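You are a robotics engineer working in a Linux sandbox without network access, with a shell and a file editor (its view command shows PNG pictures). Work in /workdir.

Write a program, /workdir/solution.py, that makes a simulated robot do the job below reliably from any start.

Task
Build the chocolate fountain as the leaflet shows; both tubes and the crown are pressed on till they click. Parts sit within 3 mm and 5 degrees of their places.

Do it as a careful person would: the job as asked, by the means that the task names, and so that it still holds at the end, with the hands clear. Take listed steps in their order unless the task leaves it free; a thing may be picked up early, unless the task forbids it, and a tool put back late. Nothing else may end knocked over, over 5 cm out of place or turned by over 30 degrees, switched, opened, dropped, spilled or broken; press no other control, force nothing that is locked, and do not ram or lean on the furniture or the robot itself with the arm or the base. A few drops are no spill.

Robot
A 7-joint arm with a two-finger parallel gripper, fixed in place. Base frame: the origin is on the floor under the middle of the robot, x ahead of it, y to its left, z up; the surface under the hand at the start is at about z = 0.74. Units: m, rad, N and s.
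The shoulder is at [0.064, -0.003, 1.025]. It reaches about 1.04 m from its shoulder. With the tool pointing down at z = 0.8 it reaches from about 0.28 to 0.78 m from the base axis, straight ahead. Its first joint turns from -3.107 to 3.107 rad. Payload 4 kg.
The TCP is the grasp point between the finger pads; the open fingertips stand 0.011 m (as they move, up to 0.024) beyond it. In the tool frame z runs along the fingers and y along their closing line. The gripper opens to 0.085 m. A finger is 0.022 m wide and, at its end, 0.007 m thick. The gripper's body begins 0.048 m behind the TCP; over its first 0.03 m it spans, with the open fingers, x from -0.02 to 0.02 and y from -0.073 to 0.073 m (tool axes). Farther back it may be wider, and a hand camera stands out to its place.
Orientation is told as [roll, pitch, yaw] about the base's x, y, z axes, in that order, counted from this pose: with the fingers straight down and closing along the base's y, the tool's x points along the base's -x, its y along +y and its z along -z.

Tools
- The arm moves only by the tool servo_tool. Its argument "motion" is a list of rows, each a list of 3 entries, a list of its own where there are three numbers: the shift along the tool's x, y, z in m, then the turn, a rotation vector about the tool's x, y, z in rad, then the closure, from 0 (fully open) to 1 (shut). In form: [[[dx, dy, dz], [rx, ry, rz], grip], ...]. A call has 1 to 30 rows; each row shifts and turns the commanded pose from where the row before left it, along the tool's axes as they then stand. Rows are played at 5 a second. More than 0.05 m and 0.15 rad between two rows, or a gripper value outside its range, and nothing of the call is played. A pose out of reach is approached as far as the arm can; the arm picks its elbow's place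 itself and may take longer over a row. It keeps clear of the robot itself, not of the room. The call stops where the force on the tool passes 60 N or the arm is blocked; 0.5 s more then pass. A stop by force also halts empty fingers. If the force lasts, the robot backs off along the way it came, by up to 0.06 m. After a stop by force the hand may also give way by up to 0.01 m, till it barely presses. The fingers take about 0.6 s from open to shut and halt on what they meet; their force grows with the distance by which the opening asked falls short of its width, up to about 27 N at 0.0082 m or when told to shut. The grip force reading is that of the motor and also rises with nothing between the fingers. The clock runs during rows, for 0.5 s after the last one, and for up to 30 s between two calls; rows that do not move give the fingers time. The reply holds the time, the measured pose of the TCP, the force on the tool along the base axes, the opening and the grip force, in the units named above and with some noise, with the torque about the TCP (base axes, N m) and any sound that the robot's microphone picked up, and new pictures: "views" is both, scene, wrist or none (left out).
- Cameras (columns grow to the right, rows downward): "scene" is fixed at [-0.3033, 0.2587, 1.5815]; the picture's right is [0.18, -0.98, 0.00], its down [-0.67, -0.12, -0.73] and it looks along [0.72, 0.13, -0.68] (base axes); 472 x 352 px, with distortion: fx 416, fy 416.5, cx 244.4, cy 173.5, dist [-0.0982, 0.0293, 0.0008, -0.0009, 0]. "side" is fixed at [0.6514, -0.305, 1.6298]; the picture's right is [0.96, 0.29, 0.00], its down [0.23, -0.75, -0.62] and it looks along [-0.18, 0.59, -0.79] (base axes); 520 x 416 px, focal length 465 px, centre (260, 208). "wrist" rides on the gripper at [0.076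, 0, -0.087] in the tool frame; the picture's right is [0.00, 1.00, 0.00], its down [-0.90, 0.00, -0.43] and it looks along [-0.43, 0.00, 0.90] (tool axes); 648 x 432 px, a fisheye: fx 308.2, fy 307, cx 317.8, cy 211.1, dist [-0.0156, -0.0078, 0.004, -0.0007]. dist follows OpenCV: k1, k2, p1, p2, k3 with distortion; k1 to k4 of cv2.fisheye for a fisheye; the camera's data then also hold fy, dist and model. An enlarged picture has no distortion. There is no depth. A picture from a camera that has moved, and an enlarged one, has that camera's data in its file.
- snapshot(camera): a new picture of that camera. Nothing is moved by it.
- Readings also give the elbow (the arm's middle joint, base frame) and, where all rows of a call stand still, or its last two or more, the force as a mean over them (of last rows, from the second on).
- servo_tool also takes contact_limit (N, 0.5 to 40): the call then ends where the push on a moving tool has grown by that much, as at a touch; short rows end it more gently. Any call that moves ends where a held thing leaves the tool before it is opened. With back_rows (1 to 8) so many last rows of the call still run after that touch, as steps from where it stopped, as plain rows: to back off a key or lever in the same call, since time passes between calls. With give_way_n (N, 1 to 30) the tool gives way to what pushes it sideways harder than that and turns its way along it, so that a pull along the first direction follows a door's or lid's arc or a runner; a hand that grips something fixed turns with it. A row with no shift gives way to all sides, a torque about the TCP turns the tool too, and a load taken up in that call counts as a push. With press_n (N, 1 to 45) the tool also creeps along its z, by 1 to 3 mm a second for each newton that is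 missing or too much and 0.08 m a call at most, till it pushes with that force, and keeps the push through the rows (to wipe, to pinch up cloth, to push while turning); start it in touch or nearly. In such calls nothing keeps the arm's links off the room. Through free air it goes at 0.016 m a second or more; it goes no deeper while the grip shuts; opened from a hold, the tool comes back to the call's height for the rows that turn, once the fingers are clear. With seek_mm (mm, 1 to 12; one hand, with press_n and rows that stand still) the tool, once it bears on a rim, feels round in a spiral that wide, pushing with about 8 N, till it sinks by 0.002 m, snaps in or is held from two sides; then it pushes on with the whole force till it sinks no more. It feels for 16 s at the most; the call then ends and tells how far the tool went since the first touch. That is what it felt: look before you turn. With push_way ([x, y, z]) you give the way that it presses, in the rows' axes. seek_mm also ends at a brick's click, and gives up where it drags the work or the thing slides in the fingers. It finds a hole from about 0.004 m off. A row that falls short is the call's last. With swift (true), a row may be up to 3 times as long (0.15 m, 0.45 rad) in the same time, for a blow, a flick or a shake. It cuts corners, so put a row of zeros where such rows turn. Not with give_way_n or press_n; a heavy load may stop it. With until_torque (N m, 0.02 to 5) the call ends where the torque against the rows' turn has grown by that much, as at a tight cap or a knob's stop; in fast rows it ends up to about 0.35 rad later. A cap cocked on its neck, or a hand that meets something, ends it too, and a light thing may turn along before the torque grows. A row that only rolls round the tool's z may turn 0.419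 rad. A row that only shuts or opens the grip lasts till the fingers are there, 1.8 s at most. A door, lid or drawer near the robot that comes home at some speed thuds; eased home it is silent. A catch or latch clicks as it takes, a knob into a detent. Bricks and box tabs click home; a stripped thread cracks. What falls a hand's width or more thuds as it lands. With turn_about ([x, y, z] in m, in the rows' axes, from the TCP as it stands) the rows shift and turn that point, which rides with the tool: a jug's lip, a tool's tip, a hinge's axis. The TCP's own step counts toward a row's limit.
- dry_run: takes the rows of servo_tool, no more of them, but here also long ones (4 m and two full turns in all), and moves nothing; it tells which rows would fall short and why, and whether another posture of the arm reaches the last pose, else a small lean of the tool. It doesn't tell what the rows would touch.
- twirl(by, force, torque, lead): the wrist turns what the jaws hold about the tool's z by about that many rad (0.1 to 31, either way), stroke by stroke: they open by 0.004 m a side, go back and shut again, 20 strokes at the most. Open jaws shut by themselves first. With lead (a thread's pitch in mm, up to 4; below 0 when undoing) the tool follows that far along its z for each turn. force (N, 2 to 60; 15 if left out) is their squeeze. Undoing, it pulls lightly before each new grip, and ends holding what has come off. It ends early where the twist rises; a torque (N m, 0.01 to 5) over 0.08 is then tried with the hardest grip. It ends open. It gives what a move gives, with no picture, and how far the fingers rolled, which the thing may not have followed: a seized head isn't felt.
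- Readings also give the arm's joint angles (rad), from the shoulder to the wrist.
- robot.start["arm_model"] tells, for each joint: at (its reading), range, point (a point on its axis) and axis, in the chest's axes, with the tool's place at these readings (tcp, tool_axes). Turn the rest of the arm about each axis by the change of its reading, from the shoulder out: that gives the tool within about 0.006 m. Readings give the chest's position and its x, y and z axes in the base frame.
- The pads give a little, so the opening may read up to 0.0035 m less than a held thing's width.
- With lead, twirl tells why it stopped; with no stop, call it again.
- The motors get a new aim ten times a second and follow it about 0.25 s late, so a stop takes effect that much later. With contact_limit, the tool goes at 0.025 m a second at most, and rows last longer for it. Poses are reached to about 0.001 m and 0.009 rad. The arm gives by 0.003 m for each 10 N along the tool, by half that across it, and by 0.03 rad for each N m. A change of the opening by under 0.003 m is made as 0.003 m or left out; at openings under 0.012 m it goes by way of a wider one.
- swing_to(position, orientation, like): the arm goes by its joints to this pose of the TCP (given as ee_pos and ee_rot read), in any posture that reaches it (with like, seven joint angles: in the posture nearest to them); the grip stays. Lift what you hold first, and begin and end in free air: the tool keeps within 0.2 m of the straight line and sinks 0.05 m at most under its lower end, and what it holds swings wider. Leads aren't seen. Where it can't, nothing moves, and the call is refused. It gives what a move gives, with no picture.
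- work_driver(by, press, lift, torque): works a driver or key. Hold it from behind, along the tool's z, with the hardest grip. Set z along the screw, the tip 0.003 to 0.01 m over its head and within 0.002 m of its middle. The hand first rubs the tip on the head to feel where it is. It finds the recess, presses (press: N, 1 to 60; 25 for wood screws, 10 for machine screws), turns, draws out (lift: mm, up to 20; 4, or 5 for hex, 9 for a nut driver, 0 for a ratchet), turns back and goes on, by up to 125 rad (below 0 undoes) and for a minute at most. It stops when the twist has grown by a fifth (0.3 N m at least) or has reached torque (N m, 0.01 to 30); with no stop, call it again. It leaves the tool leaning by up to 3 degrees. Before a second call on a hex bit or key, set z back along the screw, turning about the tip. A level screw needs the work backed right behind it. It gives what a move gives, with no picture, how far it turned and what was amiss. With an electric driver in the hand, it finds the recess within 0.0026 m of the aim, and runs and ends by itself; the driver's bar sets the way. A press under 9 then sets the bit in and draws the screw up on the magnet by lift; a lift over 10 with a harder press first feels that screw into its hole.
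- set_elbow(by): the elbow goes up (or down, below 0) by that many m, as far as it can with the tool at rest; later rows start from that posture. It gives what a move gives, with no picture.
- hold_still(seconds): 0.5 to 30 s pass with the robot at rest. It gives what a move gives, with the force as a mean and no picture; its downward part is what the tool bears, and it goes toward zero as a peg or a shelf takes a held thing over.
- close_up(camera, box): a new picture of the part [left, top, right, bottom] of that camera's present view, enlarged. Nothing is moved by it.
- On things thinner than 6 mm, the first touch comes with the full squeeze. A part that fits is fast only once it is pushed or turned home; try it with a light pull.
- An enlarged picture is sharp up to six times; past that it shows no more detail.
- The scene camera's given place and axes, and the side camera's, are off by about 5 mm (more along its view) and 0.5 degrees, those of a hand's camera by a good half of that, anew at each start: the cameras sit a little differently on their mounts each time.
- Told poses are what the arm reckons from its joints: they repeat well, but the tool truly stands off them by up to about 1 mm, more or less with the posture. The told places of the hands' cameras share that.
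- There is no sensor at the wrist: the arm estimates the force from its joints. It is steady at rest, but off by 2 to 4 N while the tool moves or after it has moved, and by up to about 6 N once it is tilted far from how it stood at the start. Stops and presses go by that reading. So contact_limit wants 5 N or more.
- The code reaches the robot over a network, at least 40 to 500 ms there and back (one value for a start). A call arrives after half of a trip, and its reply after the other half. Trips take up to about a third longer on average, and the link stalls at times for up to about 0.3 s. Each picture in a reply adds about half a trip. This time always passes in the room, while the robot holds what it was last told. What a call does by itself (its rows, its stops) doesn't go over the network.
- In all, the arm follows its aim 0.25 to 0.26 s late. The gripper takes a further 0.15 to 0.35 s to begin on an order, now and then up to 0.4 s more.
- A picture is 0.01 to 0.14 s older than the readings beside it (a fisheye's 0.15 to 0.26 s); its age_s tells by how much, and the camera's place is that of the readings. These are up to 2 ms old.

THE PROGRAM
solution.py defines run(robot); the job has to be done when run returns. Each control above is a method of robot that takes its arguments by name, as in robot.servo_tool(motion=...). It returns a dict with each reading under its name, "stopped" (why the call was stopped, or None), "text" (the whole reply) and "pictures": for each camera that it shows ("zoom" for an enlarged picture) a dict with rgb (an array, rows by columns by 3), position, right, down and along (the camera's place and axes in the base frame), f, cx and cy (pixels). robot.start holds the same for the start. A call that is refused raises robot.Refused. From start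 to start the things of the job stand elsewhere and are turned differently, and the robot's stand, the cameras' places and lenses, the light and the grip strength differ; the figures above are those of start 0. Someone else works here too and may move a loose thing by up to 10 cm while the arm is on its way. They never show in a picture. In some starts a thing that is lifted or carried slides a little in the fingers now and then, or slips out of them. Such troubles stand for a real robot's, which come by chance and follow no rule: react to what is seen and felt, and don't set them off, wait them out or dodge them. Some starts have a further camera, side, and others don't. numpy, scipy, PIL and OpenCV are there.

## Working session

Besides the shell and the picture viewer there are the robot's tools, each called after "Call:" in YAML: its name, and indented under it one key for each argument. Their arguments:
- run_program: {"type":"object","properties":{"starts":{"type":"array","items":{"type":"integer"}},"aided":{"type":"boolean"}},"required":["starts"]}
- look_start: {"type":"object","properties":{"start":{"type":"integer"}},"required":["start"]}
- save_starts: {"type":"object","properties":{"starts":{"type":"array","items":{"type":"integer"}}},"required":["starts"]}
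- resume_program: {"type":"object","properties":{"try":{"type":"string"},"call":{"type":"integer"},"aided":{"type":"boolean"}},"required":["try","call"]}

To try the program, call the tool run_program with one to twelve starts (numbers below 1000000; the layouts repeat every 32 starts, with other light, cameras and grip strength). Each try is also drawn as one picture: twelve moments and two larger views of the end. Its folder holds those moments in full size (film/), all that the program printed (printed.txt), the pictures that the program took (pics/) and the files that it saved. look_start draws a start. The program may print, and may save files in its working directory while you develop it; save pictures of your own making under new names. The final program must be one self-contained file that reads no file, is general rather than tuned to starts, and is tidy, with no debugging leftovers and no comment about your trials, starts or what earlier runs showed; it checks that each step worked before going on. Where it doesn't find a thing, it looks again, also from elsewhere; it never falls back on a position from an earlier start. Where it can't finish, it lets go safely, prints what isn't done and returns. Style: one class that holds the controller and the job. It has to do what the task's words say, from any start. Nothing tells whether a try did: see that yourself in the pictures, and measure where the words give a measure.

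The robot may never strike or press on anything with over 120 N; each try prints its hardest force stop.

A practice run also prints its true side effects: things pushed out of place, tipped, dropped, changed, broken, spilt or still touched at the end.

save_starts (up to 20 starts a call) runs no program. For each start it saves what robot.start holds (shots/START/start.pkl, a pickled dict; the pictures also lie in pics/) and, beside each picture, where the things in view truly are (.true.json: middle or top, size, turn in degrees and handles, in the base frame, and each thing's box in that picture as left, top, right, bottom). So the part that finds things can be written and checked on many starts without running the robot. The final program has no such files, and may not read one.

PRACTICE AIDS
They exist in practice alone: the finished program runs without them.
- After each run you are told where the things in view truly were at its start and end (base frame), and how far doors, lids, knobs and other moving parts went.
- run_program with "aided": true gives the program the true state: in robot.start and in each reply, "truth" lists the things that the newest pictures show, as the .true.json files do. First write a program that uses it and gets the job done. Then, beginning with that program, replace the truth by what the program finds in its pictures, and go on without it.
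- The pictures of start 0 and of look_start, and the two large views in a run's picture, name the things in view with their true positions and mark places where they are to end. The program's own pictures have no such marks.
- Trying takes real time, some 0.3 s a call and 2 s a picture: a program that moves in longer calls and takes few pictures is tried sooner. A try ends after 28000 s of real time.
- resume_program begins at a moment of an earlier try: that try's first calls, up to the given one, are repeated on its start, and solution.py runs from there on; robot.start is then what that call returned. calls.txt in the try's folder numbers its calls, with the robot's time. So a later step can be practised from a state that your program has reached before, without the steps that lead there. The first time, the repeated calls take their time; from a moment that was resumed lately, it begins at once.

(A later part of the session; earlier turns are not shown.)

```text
truly, at the start (base frame, m): fountain base middle [0.497, 0.405, 0.789], turned -42.0 degrees; steel basin middle [0.354, 0.527, 0.754], turned -47.0 degrees; white auger middle [0.216, 0.648, 0.814], turned -10.0 degrees; large tier middle [0.624, 0.277, 0.757], turned -41.0 degrees; medium tier middle [0.8, 0.228, 0.756], turned -122.0 degrees; small tier middle [0.467, 0.242, 0.754], turned 142.0 degrees; long tube middle [0.682, 0.119, 0.76], turned -72.0 degrees; stepped tube middle [0.463, 0.121, 0.76], turned -26.0 degrees; steel crown middle [0.268, 0.417, 0.752], turned -125.0 degrees; auger stand middle [0.216, 0.648, 0.752], turned -10.0 degrees
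truly, at the end (base frame, m): fountain base middle [0.497, 0.405, 0.789], turned -42.0 degrees; steel basin middle [0.354, 0.527, 0.754], turned -47.0 degrees; white auger middle [0.216, 0.648, 0.814], turned -10.0 degrees; large tier middle [0.624, 0.277, 0.757], turned -41.0 degrees; medium tier middle [0.8, 0.228, 0.756], turned -122.0 degrees; small tier middle [0.467, 0.242, 0.754], turned 142.0 degrees; long tube middle [0.682, 0.119, 0.76], turned -72.0 degrees; stepped tube middle [0.463, 0.121, 0.76], turned -26.0 degrees; steel crown middle [0.268, 0.417, 0.752], turned -125.0 degrees; fountain leaflet middle [0.515, 0.69, 0.873], turned -42.0 degrees
1.267, 0.288, -0.012, 1.248, 0.003, 1.604, 1.864] t 1.0
swing [0.1507 0.4203 1.13  ] -> [0.1508, 0.4205, 1.1296] roterr 0.0058 None [1.361, -0.063, 0.007, 1.766, -0.002, 0.951, 0.01] t 7.1
zoom [359.  91. 482. 214.] 4.21 times; it has an f, cx and cy of its own
zoom [271.  29. 383. 141.] 4.57 times; it has an f, cx and cy of its own
zoom [360. 199. 416. 256.] 7.84 times; it has an f, cx and cy of its own
swing [0.3754 0.2923 1.13  ] -> [0.3754, 0.2917, 1.1297] roterr 0.0065 None [0.836, -0.066, 0.094, 1.77, -0.003, 0.951, 0.01] t 10.2
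zoom [257.  72. 381. 195.] 4.72 times; it has an f, cx and cy of its own
zoom [378.  92. 472. 186.] 5.43 times; it has an f, cx and cy of its own
zoom [345. 185. 416. 257.] 7.84 times; it has an f, cx and cy of its own
swing [0.486  0.0585 1.13  ] -> [0.4859, 0.0584, 1.1297] roterr 0.0049 None [0.164, -0.066, 0.033, 1.77, -0.003, 0.948, 0.005] t 13.4
zoom [213.  19. 287.  92.] 5.88 times; it has an f, cx and cy of its own
zoom [257.  77. 340. 160.] 6.84 times; it has an f, cx and cy of its own
zoom [243. 216. 313. 286.] 7.84 times; it has an f, cx and cy of its own
move [0.497 0.405 1.04 ] -> [0.4965, 0.4046, 1.0383] roterr 0.0095 [1.1, -0.9, 1.1] None [0.67, 0.749, -0.215, 0.792, 0.154, 1.618, -1.073] t 16.5
move [0.497 0.405 0.91 ] -> [0.4968, 0.4055, 0.9098] roterr 0.0067 [1.7, -0.5, 1.5] None [0.747, 0.789, 0.009, 1.112, -0.012, 1.243, -1.993] t 18.6
zoom [194.  61. 443. 311.] 2.22 times; it has an f, cx and cy of its own
move [0.497 0.405 0.91 ] -> [0.497, 0.4054, 0.9109] roterr 0.0102 [0.0, -1.6, 1.3] None [0.541, 0.831, -0.452, 1.108, 0.351, 1.267, -0.209] t 22.6
zoom [194.  68. 441. 314.] 2.26 times; it has an f, cx and cy of its own
move [0.497 0.405 0.91 ] -> [0.4969, 0.4052, 0.9091] roterr 0.0064 [1.3, -0.5, 1.8] None [0.38, 0.956, -0.897, 1.084, 0.702, 1.393, 1.59] t 26.5
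zoom [192.  65. 441. 314.] 2.23 times; it has an f, cx and cy of its own
move [0.497 0.405 1.02 ] -> [0.4966, 0.4055, 1.02] roterr 0.0073 [1.2, 0.5, 0.6] None [0.459, 0.838, -0.808, 0.855, 0.567, 1.614, 1.21] t 28.2
zoom [232.  68. 398. 234.] 3.50 times; it has an f, cx and cy of its own
move [0.497 0.405 1.02 ] -> [0.4965, 0.4056, 1.0203] roterr 0.0045 [1.3, 0.3, 0.9] None [0.6, 0.766, -0.384, 0.846, 0.265, 1.567, -0.892] t 32.5
move [0.497 0.405 1.02 ] -> [0.4975, 0.4046, 1.0197] roterr 0.0022 [0.8, -0.5, 0.8] None [0.656, 0.747, -0.22, 0.857, 0.147, 1.552, -1.574] t 34.3
zoom [236.  67. 402. 232.] 3.49 times; it has an f, cx and cy of its own

start 106: the program ran to its end; ended at 48 s after 33 calls; force stops 0; side effects: none; picture: runs/010_start106/film.png
truly, at the start (base frame, m): fountain base middle [0.383, 0.504, 0.789], turned -44.0 degrees; steel basin middle [0.22, 0.598, 0.754], turned -43.0 degrees; white auger middle [0.159, 0.764, 0.814], turned -40.0 degrees; large tier middle [0.558, 0.393, 0.757], turned -139.0 degrees; medium tier middle [0.459, 0.24, 0.756], turned -53.0 degrees; small tier middle [0.258, 0.392, 0.754], turned -34.0 degrees; long tube middle [0.318, 0.292, 0.76], turned 31.0 degrees; stepped tube middle [0.592, 0.146, 0.76], turned -173.0 degrees; steel crown middle [0.049, 0.688, 0.752], turned 124.0 degrees
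truly, at the end (base frame, m): fountain base middle [0.383, 0.504, 0.789], turned -44.0 degrees; steel basin middle [0.22, 0.598, 0.754], turned -43.0 degrees; white auger middle [0.159, 0.764, 0.814], turned -40.0 degrees; large tier middle [0.558, 0.393, 0.757], turned -139.0 degrees; medium tier middle [0.459, 0.24, 0.756], turned -53.0 degrees; small tier middle [0.258, 0.392, 0.754], turned -34.0 degrees; long tube middle [0.318, 0.292, 0.76], turned 31.0 degrees; stepped tube middle [0.592, 0.146, 0.76], turned -173.0 degrees; steel crown middle [0.049, 0.688, 0.752], turned 124.0 degrees; fountain leaflet middle [0.36, 0.822, 0.873], turned -49.0 degrees; auger stand middle [0.159, 0.764, 0.752], turned -40.0 degrees
 [0.733, 0.419, -0.03, 1.058, 0.012, 1.663, 2.382] t 1.3
swing [0.0424 0.4296 1.13  ] -> [0.0425, 0.4296, 1.1305] roterr 0.0054 None [1.511, -0.063, -0.086, 1.765, -0.017, 0.949, 0.024] t 9.2
zoom [366.  85. 487. 206.] 4.16 times; it has an f, cx and cy of its own
zoom [348.   0. 447.  90.] 4.31 times; it has an f, cx and cy of its own
zoom [302.  63. 355. 116.] 7.84 times; it has an f, cx and cy of its own
swing [0.292 0.362 1.13 ] -> [0.2924, 0.3621, 1.1304] roterr 0.0019 None [1.005, -0.063, 0.009, 1.765, -0.002, 0.951, 0.007] t 13.8
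zoom [256.  70. 380. 193.] 4.71 times; it has an f, cx and cy of its own
zoom [253. 200. 326. 273.] 7.84 times; it has an f, cx and cy of its own
zoom [312. 226. 398. 313.] 6.88 times; it has an f, cx and cy of its own
swing [0.4577 0.1635 1.13  ] -> [0.4576, 0.1626, 1.1298] roterr 0.0040 None [0.379, -0.063, -0.003, 1.765, -0.005, 0.955, 0.01] t 18.4
zoom [168.  85. 262. 179.] 5.44 times; it has an f, cx and cy of its own
zoom [229. 177. 317. 265.] 7.07 times; it has an f, cx and cy of its own
zoom [325. 132. 394. 201.] 7.84 times; it has an f, cx and cy of its own
move [0.383 0.504 1.04 ] -> [0.3843, 0.505, 1.0409] roterr 0.0058 [1.6, -0.7, 1.0] None [0.93, 0.752, -0.185, 0.775, 0.129, 1.618, -1.061] t 24.1
move [0.383 0.504 0.91 ] -> [0.3829, 0.5034, 0.911] roterr 0.0032 [2.8, -0.1, 1.8] None [1.016, 0.792, 0.037, 1.1, -0.026, 1.25, -1.983] t 26.5
zoom [191.  65. 440. 313.] 2.23 times; it has an f, cx and cy of its own
move [0.383 0.504 0.91 ] -> [0.3824, 0.5037, 0.9076] roterr 0.0032 [2.7, 1.3, 2.0] None [0.805, 0.838, -0.431, 1.098, 0.333, 1.267, -0.206] t 32.1
zoom [192.  63. 444. 315.] 2.20 times; it has an f, cx and cy of its own
move [0.383 0.504 0.91 ] -> [0.3829, 0.5038, 0.9107] roterr 0.0072 [1.8, 0.3, 0.3] None [0.644, 0.946, -0.862, 1.077, 0.672, 1.381, 1.613] t 37.1
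zoom [195.  67. 442. 314.] 2.26 times; it has an f, cx and cy of its own
move [0.383 0.504 1.02 ] -> [0.3818, 0.5049, 1.02] roterr 0.0033 [3.1, 1.0, 2.3] None [0.726, 0.846, -0.801, 0.831, 0.571, 1.63, 1.215] t 39.9
zoom [235.  68. 400. 233.] 3.52 times; it has an f, cx and cy of its own
move [0.383 0.504 1.02 ] -> [0.3836, 0.5035, 1.0208] roterr 0.0065 [2.0, 1.2, 0.7] None [0.862, 0.775, -0.361, 0.826, 0.248, 1.58, -0.878] t 45.2
move [0.383 0.504 1.02 ] -> [0.3835, 0.504, 1.0196] roterr 0.0039 [1.5, -0.1, -0.3] None [0.923, 0.756, -0.199, 0.838, 0.138, 1.56, -1.571] t 47.2
zoom [233.  67. 400. 233.] 3.47 times; it has an f, cx and cy of its own

start 107: the program ran to its end; ended at 42 s after 33 calls; force stops 0; side effects: none; picture: runs/010_start107/film.png
truly, at the start (base frame, m): fountain base middle [0.387, 0.51, 0.789], turned -43.0 degrees; steel basin middle [0.29, 0.687, 0.754], turned -44.0 degrees; white auger middle [0.096, 0.624, 0.814], turned -33.0 degrees; large tier middle [0.646, 0.455, 0.757], turned -57.0 degrees; medium tier middle [0.764, 0.316, 0.756], turned 75.0 degrees; small tier middle [0.536, 0.273, 0.754], turned -74.0 degrees; long tube middle [0.431, 0.341, 0.76], turned -148.0 degrees; stepped tube middle [0.617, 0.19, 0.76], turned 41.0 degrees; steel crown middle [0.255, 0.45, 0.752], turned -99.0 degrees
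truly, at the end (base frame, m): fountain base middle [0.387, 0.51, 0.789], turned -43.0 degrees; steel basin middle [0.29, 0.687, 0.754], turned -44.0 degrees; white auger middle [0.096, 0.624, 0.814], turned -33.0 degrees; large tier middle [0.646, 0.455, 0.757], turned -57.0 degrees; medium tier middle [0.764, 0.316, 0.756], turned 75.0 degrees; small tier middle [0.536, 0.273, 0.754], turned -74.0 degrees; long tube middle [0.431, 0.341, 0.76], turned -148.0 degrees; stepped tube middle [0.617, 0.19, 0.76], turned 41.0 degrees; steel crown middle [0.255, 0.45, 0.752], turned -99.0 degrees; auger stand middle [0.096, 0.624, 0.752], turned -33.0 degrees; fountain leaflet middle [0.476, 0.872, 0.873], turned -62.0 degrees
, 0.377, -1.096, 1.326, 0.335, 1.63, 2.477] t 1.2
swing [0.0425 0.4296 1.13  ] -> [0.0429, 0.43, 1.1296] roterr 0.0052 None [1.429, -0.058, -0.161, 1.759, -0.024, 0.953, 0.031] t 9.1
zoom [303.  54. 418. 169.] 4.65 times; it has an f, cx and cy of its own
swing [0.2921 0.362  1.13  ] -> [0.2919, 0.3614, 1.1298] roterr 0.0046 None [1.096, -0.066, 0.089, 1.768, 0.012, 0.953, -0.009] t 12.2
zoom [256.  64. 379. 187.] 4.65 times; it has an f, cx and cy of its own
zoom [162.  28. 275. 142.] 3.89 times; it has an f, cx and cy of its own
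zoom [355. 162. 440. 247.] 6.95 times; it has an f, cx and cy of its own
zoom [240. 178. 297. 235.] 7.84 times; it has an f, cx and cy of its own
swing [0.4577 0.1634 1.13  ] -> [0.4581, 0.1625, 1.1296] roterr 0.0053 None [0.482, -0.068, 0.091, 1.773, 0.009, 0.944, -0.005] t 16.2
zoom [164.  39. 251. 125.] 5.07 times; it has an f, cx and cy of its own
zoom [266.  13. 340.  87.] 6.17 times; it has an f, cx and cy of its own
zoom [237. 136. 308. 207.] 7.84 times; it has an f, cx and cy of its own
zoom [305. 110. 373. 178.] 7.84 times; it has an f, cx and cy of its own
move [0.387 0.51  1.04 ] -> [0.3851, 0.5104, 1.0404] roterr 0.0041 [-1.2, 0.7, -3.7] None [0.965, 0.77, -0.103, 0.735, 0.07, 1.639, -1.03] t 20.8
move [0.387 0.51  0.91 ] -> [0.387, 0.5088, 0.9096] roterr 0.0089 [1.8, 0.2, -0.7] None [1.047, 0.815, 0.108, 1.059, -0.082, 1.276, -1.941] t 23.2
zoom [192.  67. 440. 315.] 2.25 times; it has an f, cx and cy of its own
move [0.387 0.51  0.91 ] -> [0.3876, 0.5109, 0.9103] roterr 0.0045 [0.2, 0.2, -0.4] None [0.852, 0.843, -0.333, 1.051, 0.258, 1.285, -0.155] t 27.7
zoom [193.  65. 441. 314.] 2.24 times; it has an f, cx and cy of its own
move [0.387 0.51  0.91 ] -> [0.3869, 0.5099, 0.9102] roterr 0.0054 [0.1, 1.2, -1.5] None [0.691, 0.925, -0.749, 1.051, 0.59, 1.358, 1.656] t 32.6
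zoom [194.  64. 442. 312.] 2.24 times; it has an f, cx and cy of its own
move [0.387 0.51  1.02 ] -> [0.3864, 0.5106, 1.0204] roterr 0.0030 [0.4, 1.4, -1.1] None [0.778, 0.841, -0.656, 0.78, 0.471, 1.63, 1.276] t 34.6
zoom [235.  67. 401. 233.] 3.49 times; it has an f, cx and cy of its own
move [0.387 0.51  1.02 ] -> [0.3864, 0.5114, 1.0197] roterr 0.0011 [-0.5, 1.5, -2.0] None [0.916, 0.782, -0.234, 0.791, 0.166, 1.583, -0.833] t 39.1
move [0.387 0.51  1.02 ] -> [0.387, 0.5091, 1.019] roterr 0.0053 [0.0, 1.2, -2.5] None [0.969, 0.77, -0.08, 0.799, 0.056, 1.578, -1.524] t 41.1
zoom [233.  67. 399. 233.] 3.49 times; it has an f, cx and cy of its own
```

```bash
cd /workdir; ls; ls dev runs; cat dev/base.py
```

```text
dev
pics
runs
shots
solution.py
start0
dev:
base.py
e1.py
e2.py
e3.py
e4.py
e5.py
e6.py
geo.py
m_scene0.png
m_scene1.png
m_side0.png
m_side1.png
meas.pkl
meas.py
meas2.py
mont.py
o_017.png
o_018.png
o_023.png
o_024.png
o_029.png
o_035.png
o_040.png
o_041.png
o_046.png
o_047.png
o_052.png
o_057.png
o_062.png
o_067.png
o_072.png
o_077.png
o_082.png
o_088.png
o_093.png
o_098.png
summ.py
summ.txt
summ2.py
t.png
t1.png
t2.png

runs:
003_start0
004_start14
005_start14
006_start0
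007_start0
008_start0
009_start0
010_start100
010_start101
010_start102
010_start103
010_start104
010_start105
010_start106
010_start107
010_start96
010_start97
010_start98
010_start99
import numpy as np, cv2
from scipy.spatial.transform import Rotation as Rot, Slerp
R0=np.diag([-1.,1.,-1.])
def tool_R(r): return Rot.from_euler('xyz',r['ee_rot']).as_matrix()@R0
def frame(z,y):
    z=np.array(z,float);z/=np.linalg.norm(z);y=np.array(y,float);y-=z*(y@z);y/=np.linalg.norm(y)
    return np.column_stack([np.cross(y,z),y,z])
class B:
    def __init__(s,robot):
        s.robot=robot; s.r=robot.start; s.grip=0.; s.truth={}; s.upd(s.r)
    def upd(s,r):
        s.r=r; s.p=np.array(r['ee_pos']); s.R=tool_R(r)
        for t in r.get('truth',[]) or []: s.truth[t['name']]=t
        return r
    def rows(s,p,R,step=.04,turn=.14,p0=None,Rs=None):
        p0=s.p if p0 is None else p0; Rs=s.R if Rs is None else Rs
        rv=Rot.from_matrix(Rs.T@R).as_rotvec()
        n=max(1,int(np.ceil(np.linalg.norm(p-p0)/step)),int(np.ceil(np.linalg.norm(rv)/turn)))
        out=[];Rc=Rs
        for i in range(n):
            out.append([(Rc.T@(p-p0)/n).tolist(),(rv/n).tolist(),s.grip]); Rc=Rc@Rot.from_rotvec(rv/n).as_matrix()
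        return out
    def move(s,p,R=None,step=.04,views=None,**k):
        p=np.array(p,float);R=s.R if R is None else R
        rows=s.rows(p,R,step)
        while rows:
            a=dict(k); 
            if views and len(rows)<=30: a['views']=views
            r=s.upd(s.robot.servo_tool(motion=rows[:30],**a)); rows=rows[30:]
            if r['stopped']: break
        print('move',np.round(p,4),'->',r['ee_pos'],'roterr %.4f'%Rot.from_matrix(s.R.T@R).magnitude(),r['ft_force'],r['stopped'],r['joint angles'],'t',r['t'])
        return r
CAM=np.array([.076,0,-.087]); AL=np.array([-.43,0,.903])
def look(target,dirn,dist,y=None):
    dirn=np.array(dirn,float);dirn/=np.linalg.norm(dirn)
    if y is None: y=np.cross([0,0,1.],dirn)
    Rc=frame(dirn,y)
    R=Rc@Rot.from_rotvec([0,np.arctan2(.43,.903),0]).as_matrix()
    p=np.array(target)-dirn*dist-R@CAM
    return p,R
def project(c,P):
    P=np.asarray(P,float); d=P-np.array(c['position'])
    x,y,z=d@np.array(c['right']),d@np.array(c['down']),d@np.array(c['along'])
    m=c.get('model'); k=c.get('dist')
    if m=='fisheye':
        r=np.hypot(x,y)+1e-12; th=np.arctan2(r,z); t2=th*th
        td=th*(1+t2*(k[0]+t2*(k[1]+t2*(k[2]+t2*k[3])))); a,b=x/r*td,y/r*td
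    else:
        a,b=x/z,y/z
        if m=='radial':
            r2=a*a+b*b; g=1+r2*(k[0]+r2*(k[1]+r2*k[4]))
            a,b=a*g+2*k[2]*a*b+k[3]*(r2+2*a*a),b*g+k[2]*(r2+2*b*b)+2*k[3]*a*b
    return np.stack([c['f']*a+c['cx'],c.get('fy',c['f'])*b+c['cy']],-1)
def zoom(robot,name,c,P,rad):
    u=project(c,P); h=c['f']*rad/np.linalg.norm(np.array(P)-c['position'])
    H,W=c['rgb'].shape[:2]
    box=[max(0,u[0]-h),max(0,u[1]-h),min(W,u[0]+h),min(H,u[1]+h)]
    r=robot.close_up(camera=name,box=[int(round(v)) for v in box]); print('zoom',np.round(box),r['text'])
    return r['pictures']['zoom']
def rpy(R): return Rot.from_matrix(R@R0).as_euler('xyz').tolist()
def toolR(az,tilt=0.,flip=False):
    """tool leaning so that it points toward azimuth az; camera on the upper/far side"""
    u=np.array([np.cos(az),np.sin(az),0]); z=u*np.sin(tilt)+np.array([0,0,-np.cos(tilt)])
    y=np.cross(u,[0,0,1.])
    return frame(z,-y if flip else y)
class B2(B):
    def swing(s,p,R,**k):
        r=s.upd(s.robot.swing_to(position=[float(v) for v in p],orientation=rpy(R),**k))
        print('swing',np.round(p,4),'->',r['ee_pos'],'roterr %.4f'%Rot.from_matrix(s.R.T@R).magnitude(),r['stopped'],r['joint angles'],'t',r['t']); return r
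    def gap(s,g,n=4,**k):
        s.grip=float(np.clip(1-g/.085,0,1))
        r=s.upd(s.robot.servo_tool(motion=[[[0,0,0],[0,0,0],s.grip]]*n,**k)); print('gap',g,r['finger_gap'],r['grip_force'],r['ee_pos'],r['ft_force'],r['t']); return r
    def exact(s,p,R,**k):
        s.move(p,R,**k); return s.move(p,R)
    def show(s,r=None):
        r=r or s.r; print('   ',' | '.join(l for l in r['text'].split('\n') if not l.startswith(('chest','elbow','joint','ee_rot'))))
    def tr(s,n):
        r=s.robot.snapshot(camera='side')
        for t in r['truth']: s.truth[t['name']]=t
        print('TRUTH',s.truth[n]); return s.truth[n]
    def zoomside(s,P,rad,cam='side'): return zoom(s.robot,cam,s.robot.start['pictures'][cam],P,rad)
class Arm:
    def __init__(s,start):
        m=start['arm_model']; s.q0=np.array(m['at']); s.lim=np.array(m['range']); o=np.array(start['chest position']); A=np.array(start['chest axes']).T
        s.pt=np.array(m['point'])@A.T+o; s.ax=np.array(m['axis'])@A.T; s.ax/=np.linalg.norm(s.ax,axis=1)[:,None]
        s.tcp=A@m['tcp']+o; s.R=Rot.from_matrix(A@np.array(m['tool_axes']).T).as_matrix()
    def fk(s,q):
        R=np.eye(3);t=np.zeros(3);P=[];W=[]
        for i,Q in enumerate(Rot.from_rotvec(s.ax*(q-s.q0)[:,None]).as_matrix()):
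            P.append(R@s.pt[i]+t);W.append(R@s.ax[i]); t=t+R@(s.pt[i]-Q@s.pt[i]);R=R@Q
        return R@s.tcp+t,R@s.R,np.array(P),np.array(W)
    def ik(s,p,R,q,n=60):
        q=np.array(q,float)
        for k in range(n):
            c,C,P,W=s.fk(q);e=np.r_[p-c,.3*Rot.from_matrix(R@C.T).as_rotvec()]
            if np.linalg.norm(e)<2e-4:return q
            J=np.vstack([np.cross(W,c-P).T,.3*W.T]);d=J.T@np.linalg.solve(J@J.T+1e-4*np.eye(6),e)
            q=np.clip(q+d*min(1,.4/np.abs(d).max()),s.lim[:,0]+.03,s.lim[:,1]-.03)
```

```bash
cd /workdir; cat dev/e6.py; cat dev/geo.py; cat dev/meas2.py; cat dev/mont.py
```

```text
import json
def run(robot):
    b=B2(robot); arm=Arm(robot.start); log=[]
    T={n:np.array(t['centre']) for n,t in b.truth.items()}
    base=T['fountain base']; az=lambda c:np.arctan2(c[1],c[0]-.06); at=lambda c,z:np.array([c[0],c[1],.74+z])
    def swing(p,R):
        q=arm.ik(p,R,[az(p),.5,0,1.4,0,1.2,0])
        try: b.swing(p,R,like=q.tolist())
        except Exception as e: print('FAIL',e,q); b.move(p,R)
    def snap():
        r=robot.snapshot(camera='wrist')
        for t in r['truth']: b.truth[t['name']]=t
        return r['pictures']['wrist']
    b.move([b.p[0],b.p[1],1.13])
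    a0=az(base); A=a0+np.radians([35,0,-35])
    for a in A:
        p=np.array([.06+.43*np.cos(a),.43*np.sin(a),1.13]); swing(p,toolR(a,np.radians(28))); c=snap()
        for n,t in b.truth.items():
            if n in('auger stand','fountain leaflet'): continue
            if np.argmin(abs(A-az(t['centre'])))==list(A).index(a):
                try: zoom(robot,'wrist',c,np.array(t['centre']),max(t['size'])*.5+.02); log.append(n)
                except Exception as e: print(e)
    for da,h in((-2,.17),(0,.17),(2,.17),(1.5,.28),(-1.5,.28)):
        b.move(at(base,max(h,.17) if da!=-2 else .3),toolR(a0+da*.5,0)) if da in(-2,-1.5) else None
        b.move(at(base,h),toolR(a0+da,0)); c=snap(); zoom(robot,'wrist',c,at(base,.06),.085); log.append('cal')
    json.dump({'truth':b.truth,'log':log},open('log.json','w'))
import json,cv2,numpy as np,sys
sys.path.insert(0,'/workdir/dev')
from base import project
from scipy.spatial.transform import Rotation as Rot
from scipy.optimize import least_squares
from scipy.ndimage import map_coordinates
def load(p):
    c=json.load(open(p+'.json'))
    for k in('position','right','down','along'): c[k]=np.array(c[k])
    c['rgb']=cv2.imread(p+'.png')[:,:,::-1].copy(); return c
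def hidden(prof,P,C):
    a=prof;b=np.roll(prof,-1,0)
    D=C-P
    A=(b[:,1]-a[:,1])[None];Bq=-(b[:,0]-a[:,0])[None];c=A*a[:,0]+Bq*a[:,1]
    k0=c-Bq*P[:,2:3];k1=-Bq*D[:,2:3]
    qa=A*A*(D[:,:2]**2).sum(1)[:,None]-k1*k1;qb=A*A*(P[:,:2]*D[:,:2]).sum(1)[:,None]-k0*k1;qc=A*A*(P[:,:2]**2).sum(1)[:,None]-k0*k0
    disc=qb*qb-qa*qc; ok=(disc>=0)|(np.abs(A)<1e-9); sq=np.sqrt(np.maximum(disc,0))*(np.abs(A)>=1e-9)
    out=np.zeros(len(P),bool); e=b-a; L2=(e**2).sum(1)+1e-18
    for s in(-1,1):
        with np.errstate(all='ignore'): t=(-qb+s*sq)/qa
        t=np.nan_to_num(t,posinf=9,neginf=9)
        r=np.hypot(P[:,0:1]+t*D[:,0:1],P[:,1:2]+t*D[:,1:2]);z=P[:,2:3]+t*D[:,2:3]
        u=((r-a[:,0])*e[:,0]+(z-a[:,1])*e[:,1])/L2
        d=np.abs(A*r+Bq*z-c)/np.sqrt(L2)
        out|=(ok&(t>0)&(t<1)&(u>=0)&(u<=1)&(d<1e-6)&(r>1e-5)).any(1)
    return out
def samples(prof,sharp,C,n=72):
    """profile counter-clockwise in (r,z)"""
    e=np.roll(prof,-1,0)-prof; L=np.hypot(*e.T)+1e-12; N=np.c_[e[:,1],-e[:,0]]/L[:,None]
    VN=N+np.roll(N,1,0); VN/=np.hypot(*VN.T)[:,None]+1e-12
    P=[];T=[];O=[];I=[]
    ph=np.arange(n)*2*np.pi/n; cs,sn=np.cos(ph),np.sin(ph)
    for i in sharp:
        P.append(np.c_[prof[i,0]*cs,prof[i,0]*sn,np.full(n,prof[i,1])]);T.append(np.c_[-sn,cs,0*cs]);O.append(np.c_[VN[i,0]*cs,VN[i,0]*sn,np.full(n,VN[i,1])]);I+=[i]*n
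    rho=np.hypot(C[0],C[1]);p0=np.arctan2(C[1],C[0])
    for i in range(len(prof)):
        bad=N[i,0]<.05
        m=6; u=(np.arange(m)+.5)/m; q=prof[i]+u[:,None]*e[i]
        k=9 if bad else (prof[i,0]-N[i,1]*(C[2]-prof[i,1])/N[i,0])/rho
        for s in(-1,1):
            f=p0+s*np.arccos(np.clip(k,-1,1));c,sn_=np.cos(f),np.sin(f)
            P.append(np.c_[q[:,0]*c,q[:,0]*sn_,q[:,1]]);T.append(np.tile([e[i,0]*c/L[i],e[i,0]*sn_/L[i],e[i,1]/L[i]],(m,1)))
            O.append(np.tile([N[i,0]*c,N[i,0]*sn_,N[i,1]],(m,1))*(1 if abs(k)<1 and L[i]>.003 else -1));I+=[100+i]*m
    return np.vstack(P),np.vstack(T),np.vstack(O),np.array(I)
import sys; sys.path.insert(0,'dev')
from meas import *
import meas
AZ.update(stepped=165,long=208)
M['base']=(dict(R=72,rt=65,zs=54,zt=62,rh=10,zh=79.5,rh2=8,zh2=82),lambda q:[(0,0),(75,0),(q['R'],q['zs']),(q['rt'],q['zt']),(q['rh'],q['zt']),(q['rh'],q['zh']),(q['rh2'],q['zh2']),(0,q['zh2'])],[2,3,5,6],[.4,.316,.74],None,[40,41,46,47])
X['base']=np.r_[np.zeros(5),list(M['base'][0].values())]
X['stepped'][5:]=[4,20,38,16.5,39,15.5,14.5,68.5]
X['long'][5:]=[16.5,52,56,15.5,14.5,96.5]
X['crown'][5:]=[24,14,14,20,12,22.5]
X0={n:x.copy() for n,x in X.items()}
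xc=np.array([3.,0,0,0,0,0]); per={i:np.zeros(6) for i in cams}
def corr(c,P,T,w):
    u=project(c,P);t=project(c,P+T*1e-4)-u;t/=np.linalg.norm(t,axis=1)[:,None]+1e-12;n=np.c_[-t[:,1],t[:,0]]
    s=np.arange(-w,w+.01,.5);q=u[:,None]+s[None,:,None]*n[:,None]
    f=lambda q:np.stack([map_coordinates(c['f32'][:,:,k],[q[...,1],q[...,0]],order=1,mode='nearest') for k in range(3)],-1)
    g=np.linalg.norm(f(q+.7*n[:,None])-f(q-.7*n[:,None]),axis=-1)
    pk=(g>=np.roll(g,1,1))&(g>=np.roll(g,-1,1));pk[:,0]=pk[:,-1]=0
    sc=pk*np.minimum(g,15)*np.exp(-.5*(s/(w*.6))**2);j=sc.argmax(1)
    ok=(g[np.arange(len(g)),j]>3)&(sc.max(1)>0)&(u.min(1)>3)&(u.max(1)<644)
    return u+s[j][:,None]*n,n,ok
names=list(M)
def pack():return np.r_[xc,np.concatenate([X[n] for n in names]),np.concatenate([per[i][:2] for i in cams])]
def unpack(z):
    k=6;o={}
    for n in names:o[n]=z[k:k+len(X[n])];k+=len(X[n])
    p={}
    for i in cams:p[i]=np.r_[z[k:k+2],0,0,0,0];k+=2
    return z[:6],o,p
for w in (1.6,1.2,1.0,.8,.6,.5,.4,.4):
    obs=[]
    for n in names:
        for i in M[n][5]:
            c=camfix(cams[i],xc+per[i]);P,T,h,I=geom(n,X[n],c);v=~hidden(*h)
            ppm=c['f']/np.linalg.norm(c['position']-P.mean(0))*1e-3
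            q,nn,ok=corr(c,P,T,max(2,w*ppm));obs.append((n,i,q,nn,v&ok))
    def res(z):
        xc_,o,p=unpack(z);r=[]
        for n,i,q,nn,ok in obs:
            c=camfix(cams[i],xc_+p[i]);P=geom(n,o[n],c)[0];r.append(((project(c,P)-q)*nn).sum(1)[ok])
        r=np.concatenate(r);r=r/np.sqrt(1+np.abs(r))
        pr=[xc_*.3]+[o[n][:5]*[2,2,1 if M[n][4] else 10,1,1] for n in names]+[(o[n][5:]-X0[n][5:])*.5 for n in names]+[p[i][:2]*5 for i in cams]
        return np.r_[r,np.concatenate(pr)]
    s=least_squares(res,pack(),max_nfev=2,diff_step=None)
    xc,o,per=unpack(s.x);X.update(o);print(w,s.cost,xc.round(2))
for n in names: print(n,X[n][:5].round(2),dict(zip(M[n][0],X[n][5:].round(2).tolist())))
print({i:per[i][:2].round(2).tolist() for i in per})
for n in M:
    for i in M[n][5]:
        c=camfix(cams[i],xc+per[i]);P,T,h,I=geom(n,X[n],c);v=~hidden(*h);im=c['rgb'][:,:,::-1].copy()
        for u in project(c,P[v]): cv2.circle(im,tuple(int(a*8) for a in u),12,(0,255,0),-1,cv2.LINE_AA,3)
        cv2.imwrite('dev/o_%03d.png'%i,im)
import pickle;pickle.dump((xc,X,per),open('dev/meas.pkl','wb'))
import sys,cv2,numpy as np,glob
def mont(files,cols,out,scale=1,label=True):
    ims=[cv2.imread(f) for f in files]
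    h=max(i.shape[0] for i in ims);w=max(i.shape[1] for i in ims)
    o=[]
    for f,i in zip(files,ims):
        c=np.zeros((h,w,3),np.uint8);c[:i.shape[0],:i.shape[1]]=i
        if scale!=1:c=cv2.resize(c,None,fx=scale,fy=scale,interpolation=cv2.INTER_AREA if scale<1 else cv2.INTER_CUBIC)
        if label:cv2.putText(c,f.split('/')[-1][:-4],(3,14),0,.5,(0,255,255),1)
        o.append(c)
    while len(o)%cols:o.append(o[0]*0)
    cv2.imwrite(out,np.vstack([np.hstack(o[i:i+cols]) for i in range(0,len(o),cols)]))
if __name__=='__main__':
    mont(sys.argv[3:],int(sys.argv[1]),'dev/t.png',float(sys.argv[2]))
```

```bash
cd /workdir; head -c 6000 dev/summ.txt; ls runs/010_start96 runs/010_start96/pics
```

```text
START 0 [0.2877, 0.3588, 1.0372] [0.0, 0.002, 0.002] ['scene', 'wrist', 'side'] sh [0.06, 0.0, -0.1284] [-0.0001, -0.0001, 1.0247] scene [-0.3033  0.2587  1.5815]
    fountain base [0.452, 0.368, 0.789] [0.15, 0.15, 0.098] -146.0 0 [0.74, 0.838] r=0.58
    steel basin [0.285, 0.488, 0.754] [0.172, 0.172, 0.028] -47.0 0 [0.74, 0.768] r=0.57
    white auger [0.133, 0.604, 0.814] [0.025, 0.025, 0.133] -13.0 0 [0.748, 0.881] r=0.62
    large tier [0.605, 0.227, 0.757] [0.124, 0.124, 0.034] -29.0 0 [0.74, 0.774] r=0.65
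    medium tier [0.828, 0.216, 0.756] [0.1, 0.1, 0.031] -12.0 0 [0.74, 0.771] r=0.86
    small tier [0.385, 0.2, 0.754] [0.076, 0.076, 0.028] -90.0 0 [0.74, 0.768] r=0.43
    long tube [0.438, 0.103, 0.789] [0.041, 0.041, 0.098] -34.0 0 [0.74, 0.838] r=0.45
    stepped tube [0.691, 0.06, 0.76] [0.048, 0.048, 0.07] -63.0 97 [0.732, 0.788] r=0.69
    steel crown [0.234, 0.328, 0.752] [0.052, 0.052, 0.024] 97.0 0 [0.74, 0.764] r=0.40
    auger stand [0.133, 0.604, 0.752] [0.07, 0.07, 0.024] -13.0 0 [0.74, 0.764] r=0.62
START 1 [0.2517, 0.3852, 1.0742] [0.002, -0.002, -0.003] ['scene', 'wrist', 'side'] sh [0.06, 0.0, -0.1284] [-0.0, -0.0, 1.0248] scene [ 0.4976 -0.5217  1.5494]
    fountain base [0.502, 0.332, 0.789] [0.15, 0.15, 0.098] -45.0 0 [0.74, 0.838] r=0.60
    steel basin [0.366, 0.498, 0.754] [0.172, 0.172, 0.028] -42.0 0 [0.74, 0.768] r=0.62
    white auger [0.193, 0.455, 0.814] [0.025, 0.025, 0.133] -33.0 0 [0.748, 0.881] r=0.49
    large tier [0.705, 0.266, 0.757] [0.124, 0.124, 0.034] 127.0 0 [0.74, 0.774] r=0.75
    medium tier [0.725, 0.01, 0.756] [0.1, 0.1, 0.031] -86.0 0 [0.74, 0.771] r=0.73
    small tier [0.629, 0.407, 0.754] [0.076, 0.076, 0.028] 130.0 0 [0.74, 0.768] r=0.75
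    long tube [0.506, 0.165, 0.76] [0.041, 0.041, 0.098] -135.0 86 [0.736, 0.784] r=0.53
    stepped tube [0.61, 0.143, 0.76] [0.048, 0.048, 0.07] 86.0 97 [0.732, 0.788] r=0.63
    steel crown [0.281, 0.354, 0.752] [0.052, 0.052, 0.024] 180.0 0 [0.74, 0.764] r=0.45
    auger stand [0.193, 0.455, 0.752] [0.07, 0.07, 0.024] -33.0 0 [0.74, 0.764] r=0.49
START 2 [0.2215, 0.4027, 1.0315] [0.0, 0.0, 0.0] ['scene', 'wrist', 'side'] sh [0.06, 0.0, -0.1284] [0.0001, -0.0, 1.0248] scene [-0.5359  0.6895  1.4727]
    fountain base [0.423, 0.503, 0.789] [0.15, 0.15, 0.098] -137.0 0 [0.74, 0.838] r=0.66
    steel basin [0.186, 0.596, 0.754] [0.172, 0.172, 0.028] -51.0 0 [0.74, 0.768] r=0.62
    white auger [0.074, 0.744, 0.814] [0.025, 0.025, 0.133] -50.0 0 [0.748, 0.881] r=0.75
    large tier [0.555, 0.375, 0.757] [0.124, 0.124, 0.034] 72.0 0 [0.74, 0.774] r=0.67
    medium tier [0.707, 0.259, 0.756] [0.1, 0.1, 0.031] -166.0 0 [0.74, 0.771] r=0.75
    small tier [0.432, 0.198, 0.754] [0.076, 0.076, 0.028] 33.0 0 [0.74, 0.768] r=0.48
    long tube [0.247, 0.415, 0.76] [0.041, 0.041, 0.098] 0.0 86 [0.736, 0.784] r=0.48
    stepped tube [0.34, 0.335, 0.76] [0.048, 0.048, 0.07] 79.0 97 [0.732, 0.788] r=0.48
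    steel crown [0.121, 0.419, 0.752] [0.052, 0.052, 0.024] -134.0 0 [0.74, 0.764] r=0.44
START 3 [0.1899, 0.378, 1.0175] [0.0, 0.0, 0.0] ['scene', 'wrist', 'side'] sh [0.06, 0.0, -0.1284] [-0.0001, 0.0, 1.0248] scene [ 0.3717 -0.5428  1.9703]
    fountain base [0.551, 0.435, 0.789] [0.15, 0.15, 0.098] 44.0 0 [0.74, 0.838] r=0.70
    steel basin [0.354, 0.537, 0.754] [0.172, 0.172, 0.028] -57.0 0 [0.74, 0.768] r=0.64
    white auger [0.113, 0.559, 0.814] [0.025, 0.025, 0.133] -7.0 0 [0.748, 0.881] r=0.57
    large tier [0.66, 0.306, 0.757] [0.124, 0.124, 0.034] -32.0 0 [0.74, 0.774] r=0.73
    medium tier [0.744, 0.163, 0.756] [0.1, 0.1, 0.031] -4.0 0 [0.74, 0.771] r=0.76
    small tier [0.433, 0.314, 0.754] [0.076, 0.076, 0.028] -144.0 0 [0.74, 0.768] r=0.53
    long tube [0.567, 0.156, 0.76] [0.041, 0.041, 0.098] 154.0 86 [0.736, 0.784] r=0.59
    stepped tube [0.679, 0.032, 0.76] [0.048, 0.048, 0.07] 83.0 97 [0.732, 0.788] r=0.68
    steel crown [0.303, 0.297, 0.752] [0.052, 0.052, 0.024] 10.0 0 [0.74, 0.764] r=0.42
    auger stand [0.113, 0.559, 0.752] [0.07, 0.07, 0.024] -7.0 0 [0.74, 0.764] r=0.57
START 4 [-0.01, 0.4597, 1.0063] [0.0, 0.0, 0.0] ['scene', 'wrist', 'side'] sh [0.06, 0.0, -0.1284] [-0.0001, -0.0001, 1.0249] scene [ 0.6458 -0.3636  1.5387]
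    fountain base [0.408, 0.392, 0.789] [0.15, 0.15, 0.098] -36.0 0 [0.74, 0.838] r=0.57
    steel basin [0.259, 0.52, 0.754] [0.172, 0.172, 0.028] -48.0 0 [0.74, 0.768] r=0.58
    white auger [0.047, 0.572, 0.814] [0.025, 0.025, 0.133] -32.0 0 [0.748, 0.881] r=0.57
    large tier [0.616, 0.323, 0.757] [0.124, 0.124, 0.034] -42.0 0 [0.74, 0.774] r=0.70
    medium tier [0.783, 0.26, 0.756] [0.1, 0.1, 0.031] -43.0 0 [0.74, 0.771] r=0.83
    small tier [0.423, 0.172, 0.754] [0.076, 0.076, 0.028] -147.0 0 [0.74, 0.768] r=0.46
    long tube [0.318, 0.268, 0.76] [0.041, 0.041, 0.098] 91.0 86 [0.736, 0.784] r=0.42
    stepped tube [0.553, 0.06, 0.76] [0.048, 0.048, 0.07] -174.0 97 [0.732, 0.788] r=0.56
    steel crown [0.213, 0.364, 0.752] [0.052, 0.052, 0.024] -146.0 0 [0.74, 0.764] r=0.42
    auger stand [0.047, 0.572, 0.752] [0.07, 0.07, 0.024] -32.0 0 [0.74, 0.764] r=0.57
START 5 [0.4644, 0.2826, 1.0322] [0.002, -0.002, 0.0] ['scene', 'wrist', 'side'] sh [0.06, 0.0, -0.1284] [0.0002, 0.0, 1.0249] scene [-0.4526  0.4147  1.9628]
    fountain base [0.444, 0.351, 0.789] [0.15, 0.15, 0.098] -44.0 0 [0.74, 0.838] r=0.57
    steel basin [0.301, 0.494, 0.754] [0.172, 0.172, 0.028] 50.0 0 [0.74, 0.768] r=0.58
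    white auger [0.15, 0.584, 0.814] [0.025, 0.025, 0.133] -69.0 0 [0.748, 0.881] r=0.60
    large tier [0.609, 0.231, 0.757] [0.124, 0.124, 0.034] -159.0 0 [0.74, 0.774] r=0.65
    medium tier [0.804, 0.135, 0.756] [0.1, 0.1, 0.031] 98.0 0 [0.74, 0.771] r=0.82
    small tier [0.419, 0.162, 0.754] [0.076, 0.076, 0.028] 152.0 0 [0.74, 0.768] r=0.45
    long tube [0.517, 0.092, 0.76] [0.041, 0.041, 0.098] 70.0 86 [0.736, 0.784] r=0.53
    stepped tube [0.545, 0.012, 0.76] [0.048, 0.048, 0.07] -50.0 97 [0.732, 0.788] r=0.55
    steel crown [0.336, 0.275, 0.7runs/010_start96:
calls.txt
film
film.png
log.json
pics
printed.txt
solution.py

runs/010_start96/pics:
000_scene.json
000_scene.png
000_side.json
000_side.png
000_wrist.json
000_wrist.png
004_wrist.json
004_wrist.png
005_zoom.json
005_zoom.png
006_zoom.json
006_zoom.png
007_zoom.json
007_zoom.png
009_wrist.json
009_wrist.png
010_zoom.json
010_zoom.png
011_zoom.json
011_zoom.png
014_wrist.json
014_wrist.png
015_zoom.json
015_zoom.png
016_zoom.json
016_zoom.png
017_zoom.json
017_zoom.png
018_zoom.json
018_zoom.png
022_wrist.json
022_wrist.png
023_zoom.json
023_zoom.png
025_wrist.json
025_wrist.png
026_zoom.json
026_zoom.png
029_wrist.json
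029_wrist.png
030_zoom.json
030_zoom.png
032_wrist.json
032_wrist.png
033_zoom.json
033_zoom.png
037_wrist.json
037_wrist.png
038_zoom.json
038_zoom.png
```

```bash
cd /workdir; python dev/mont.py 3 0.8 runs/010_start96/pics/00[49]_wrist.png runs/010_start96/pics/014_wrist.png $(ls runs/010_start99/pics/*_wrist.png | sed -n 2,4p) $(ls runs/010_start103/pics/*_wrist.png | sed -n 2,4p); cat runs/010_start96/pics/004_wrist.json; cat runs/010_start96/pics/005_zoom.json
```

```text
{"position": [0.153, 0.4493, 1.2423], "right": [0.979, -0.2039, -0.0019], "down": [-0.2038, -0.9781, -0.0425], "along": [0.0068, 0.0419, -0.9991], "f": 308.2, "cx": 317.8, "cy": 211.1, "fy": 307.0, "dist": [-0.0156, -0.0078, 0.004, -0.0007], "model": "fisheye", "age_s": 0.215}{"position": [0.153, 0.4493, 1.2424], "right": [0.979, -0.2038, -0.0019], "down": [-0.2037, -0.9782, -0.0425], "along": [0.0069, 0.042, -0.9991], "f": 1374.8, "cx": -45.6, "cy": 459.6, "age_s": 0.235}
```

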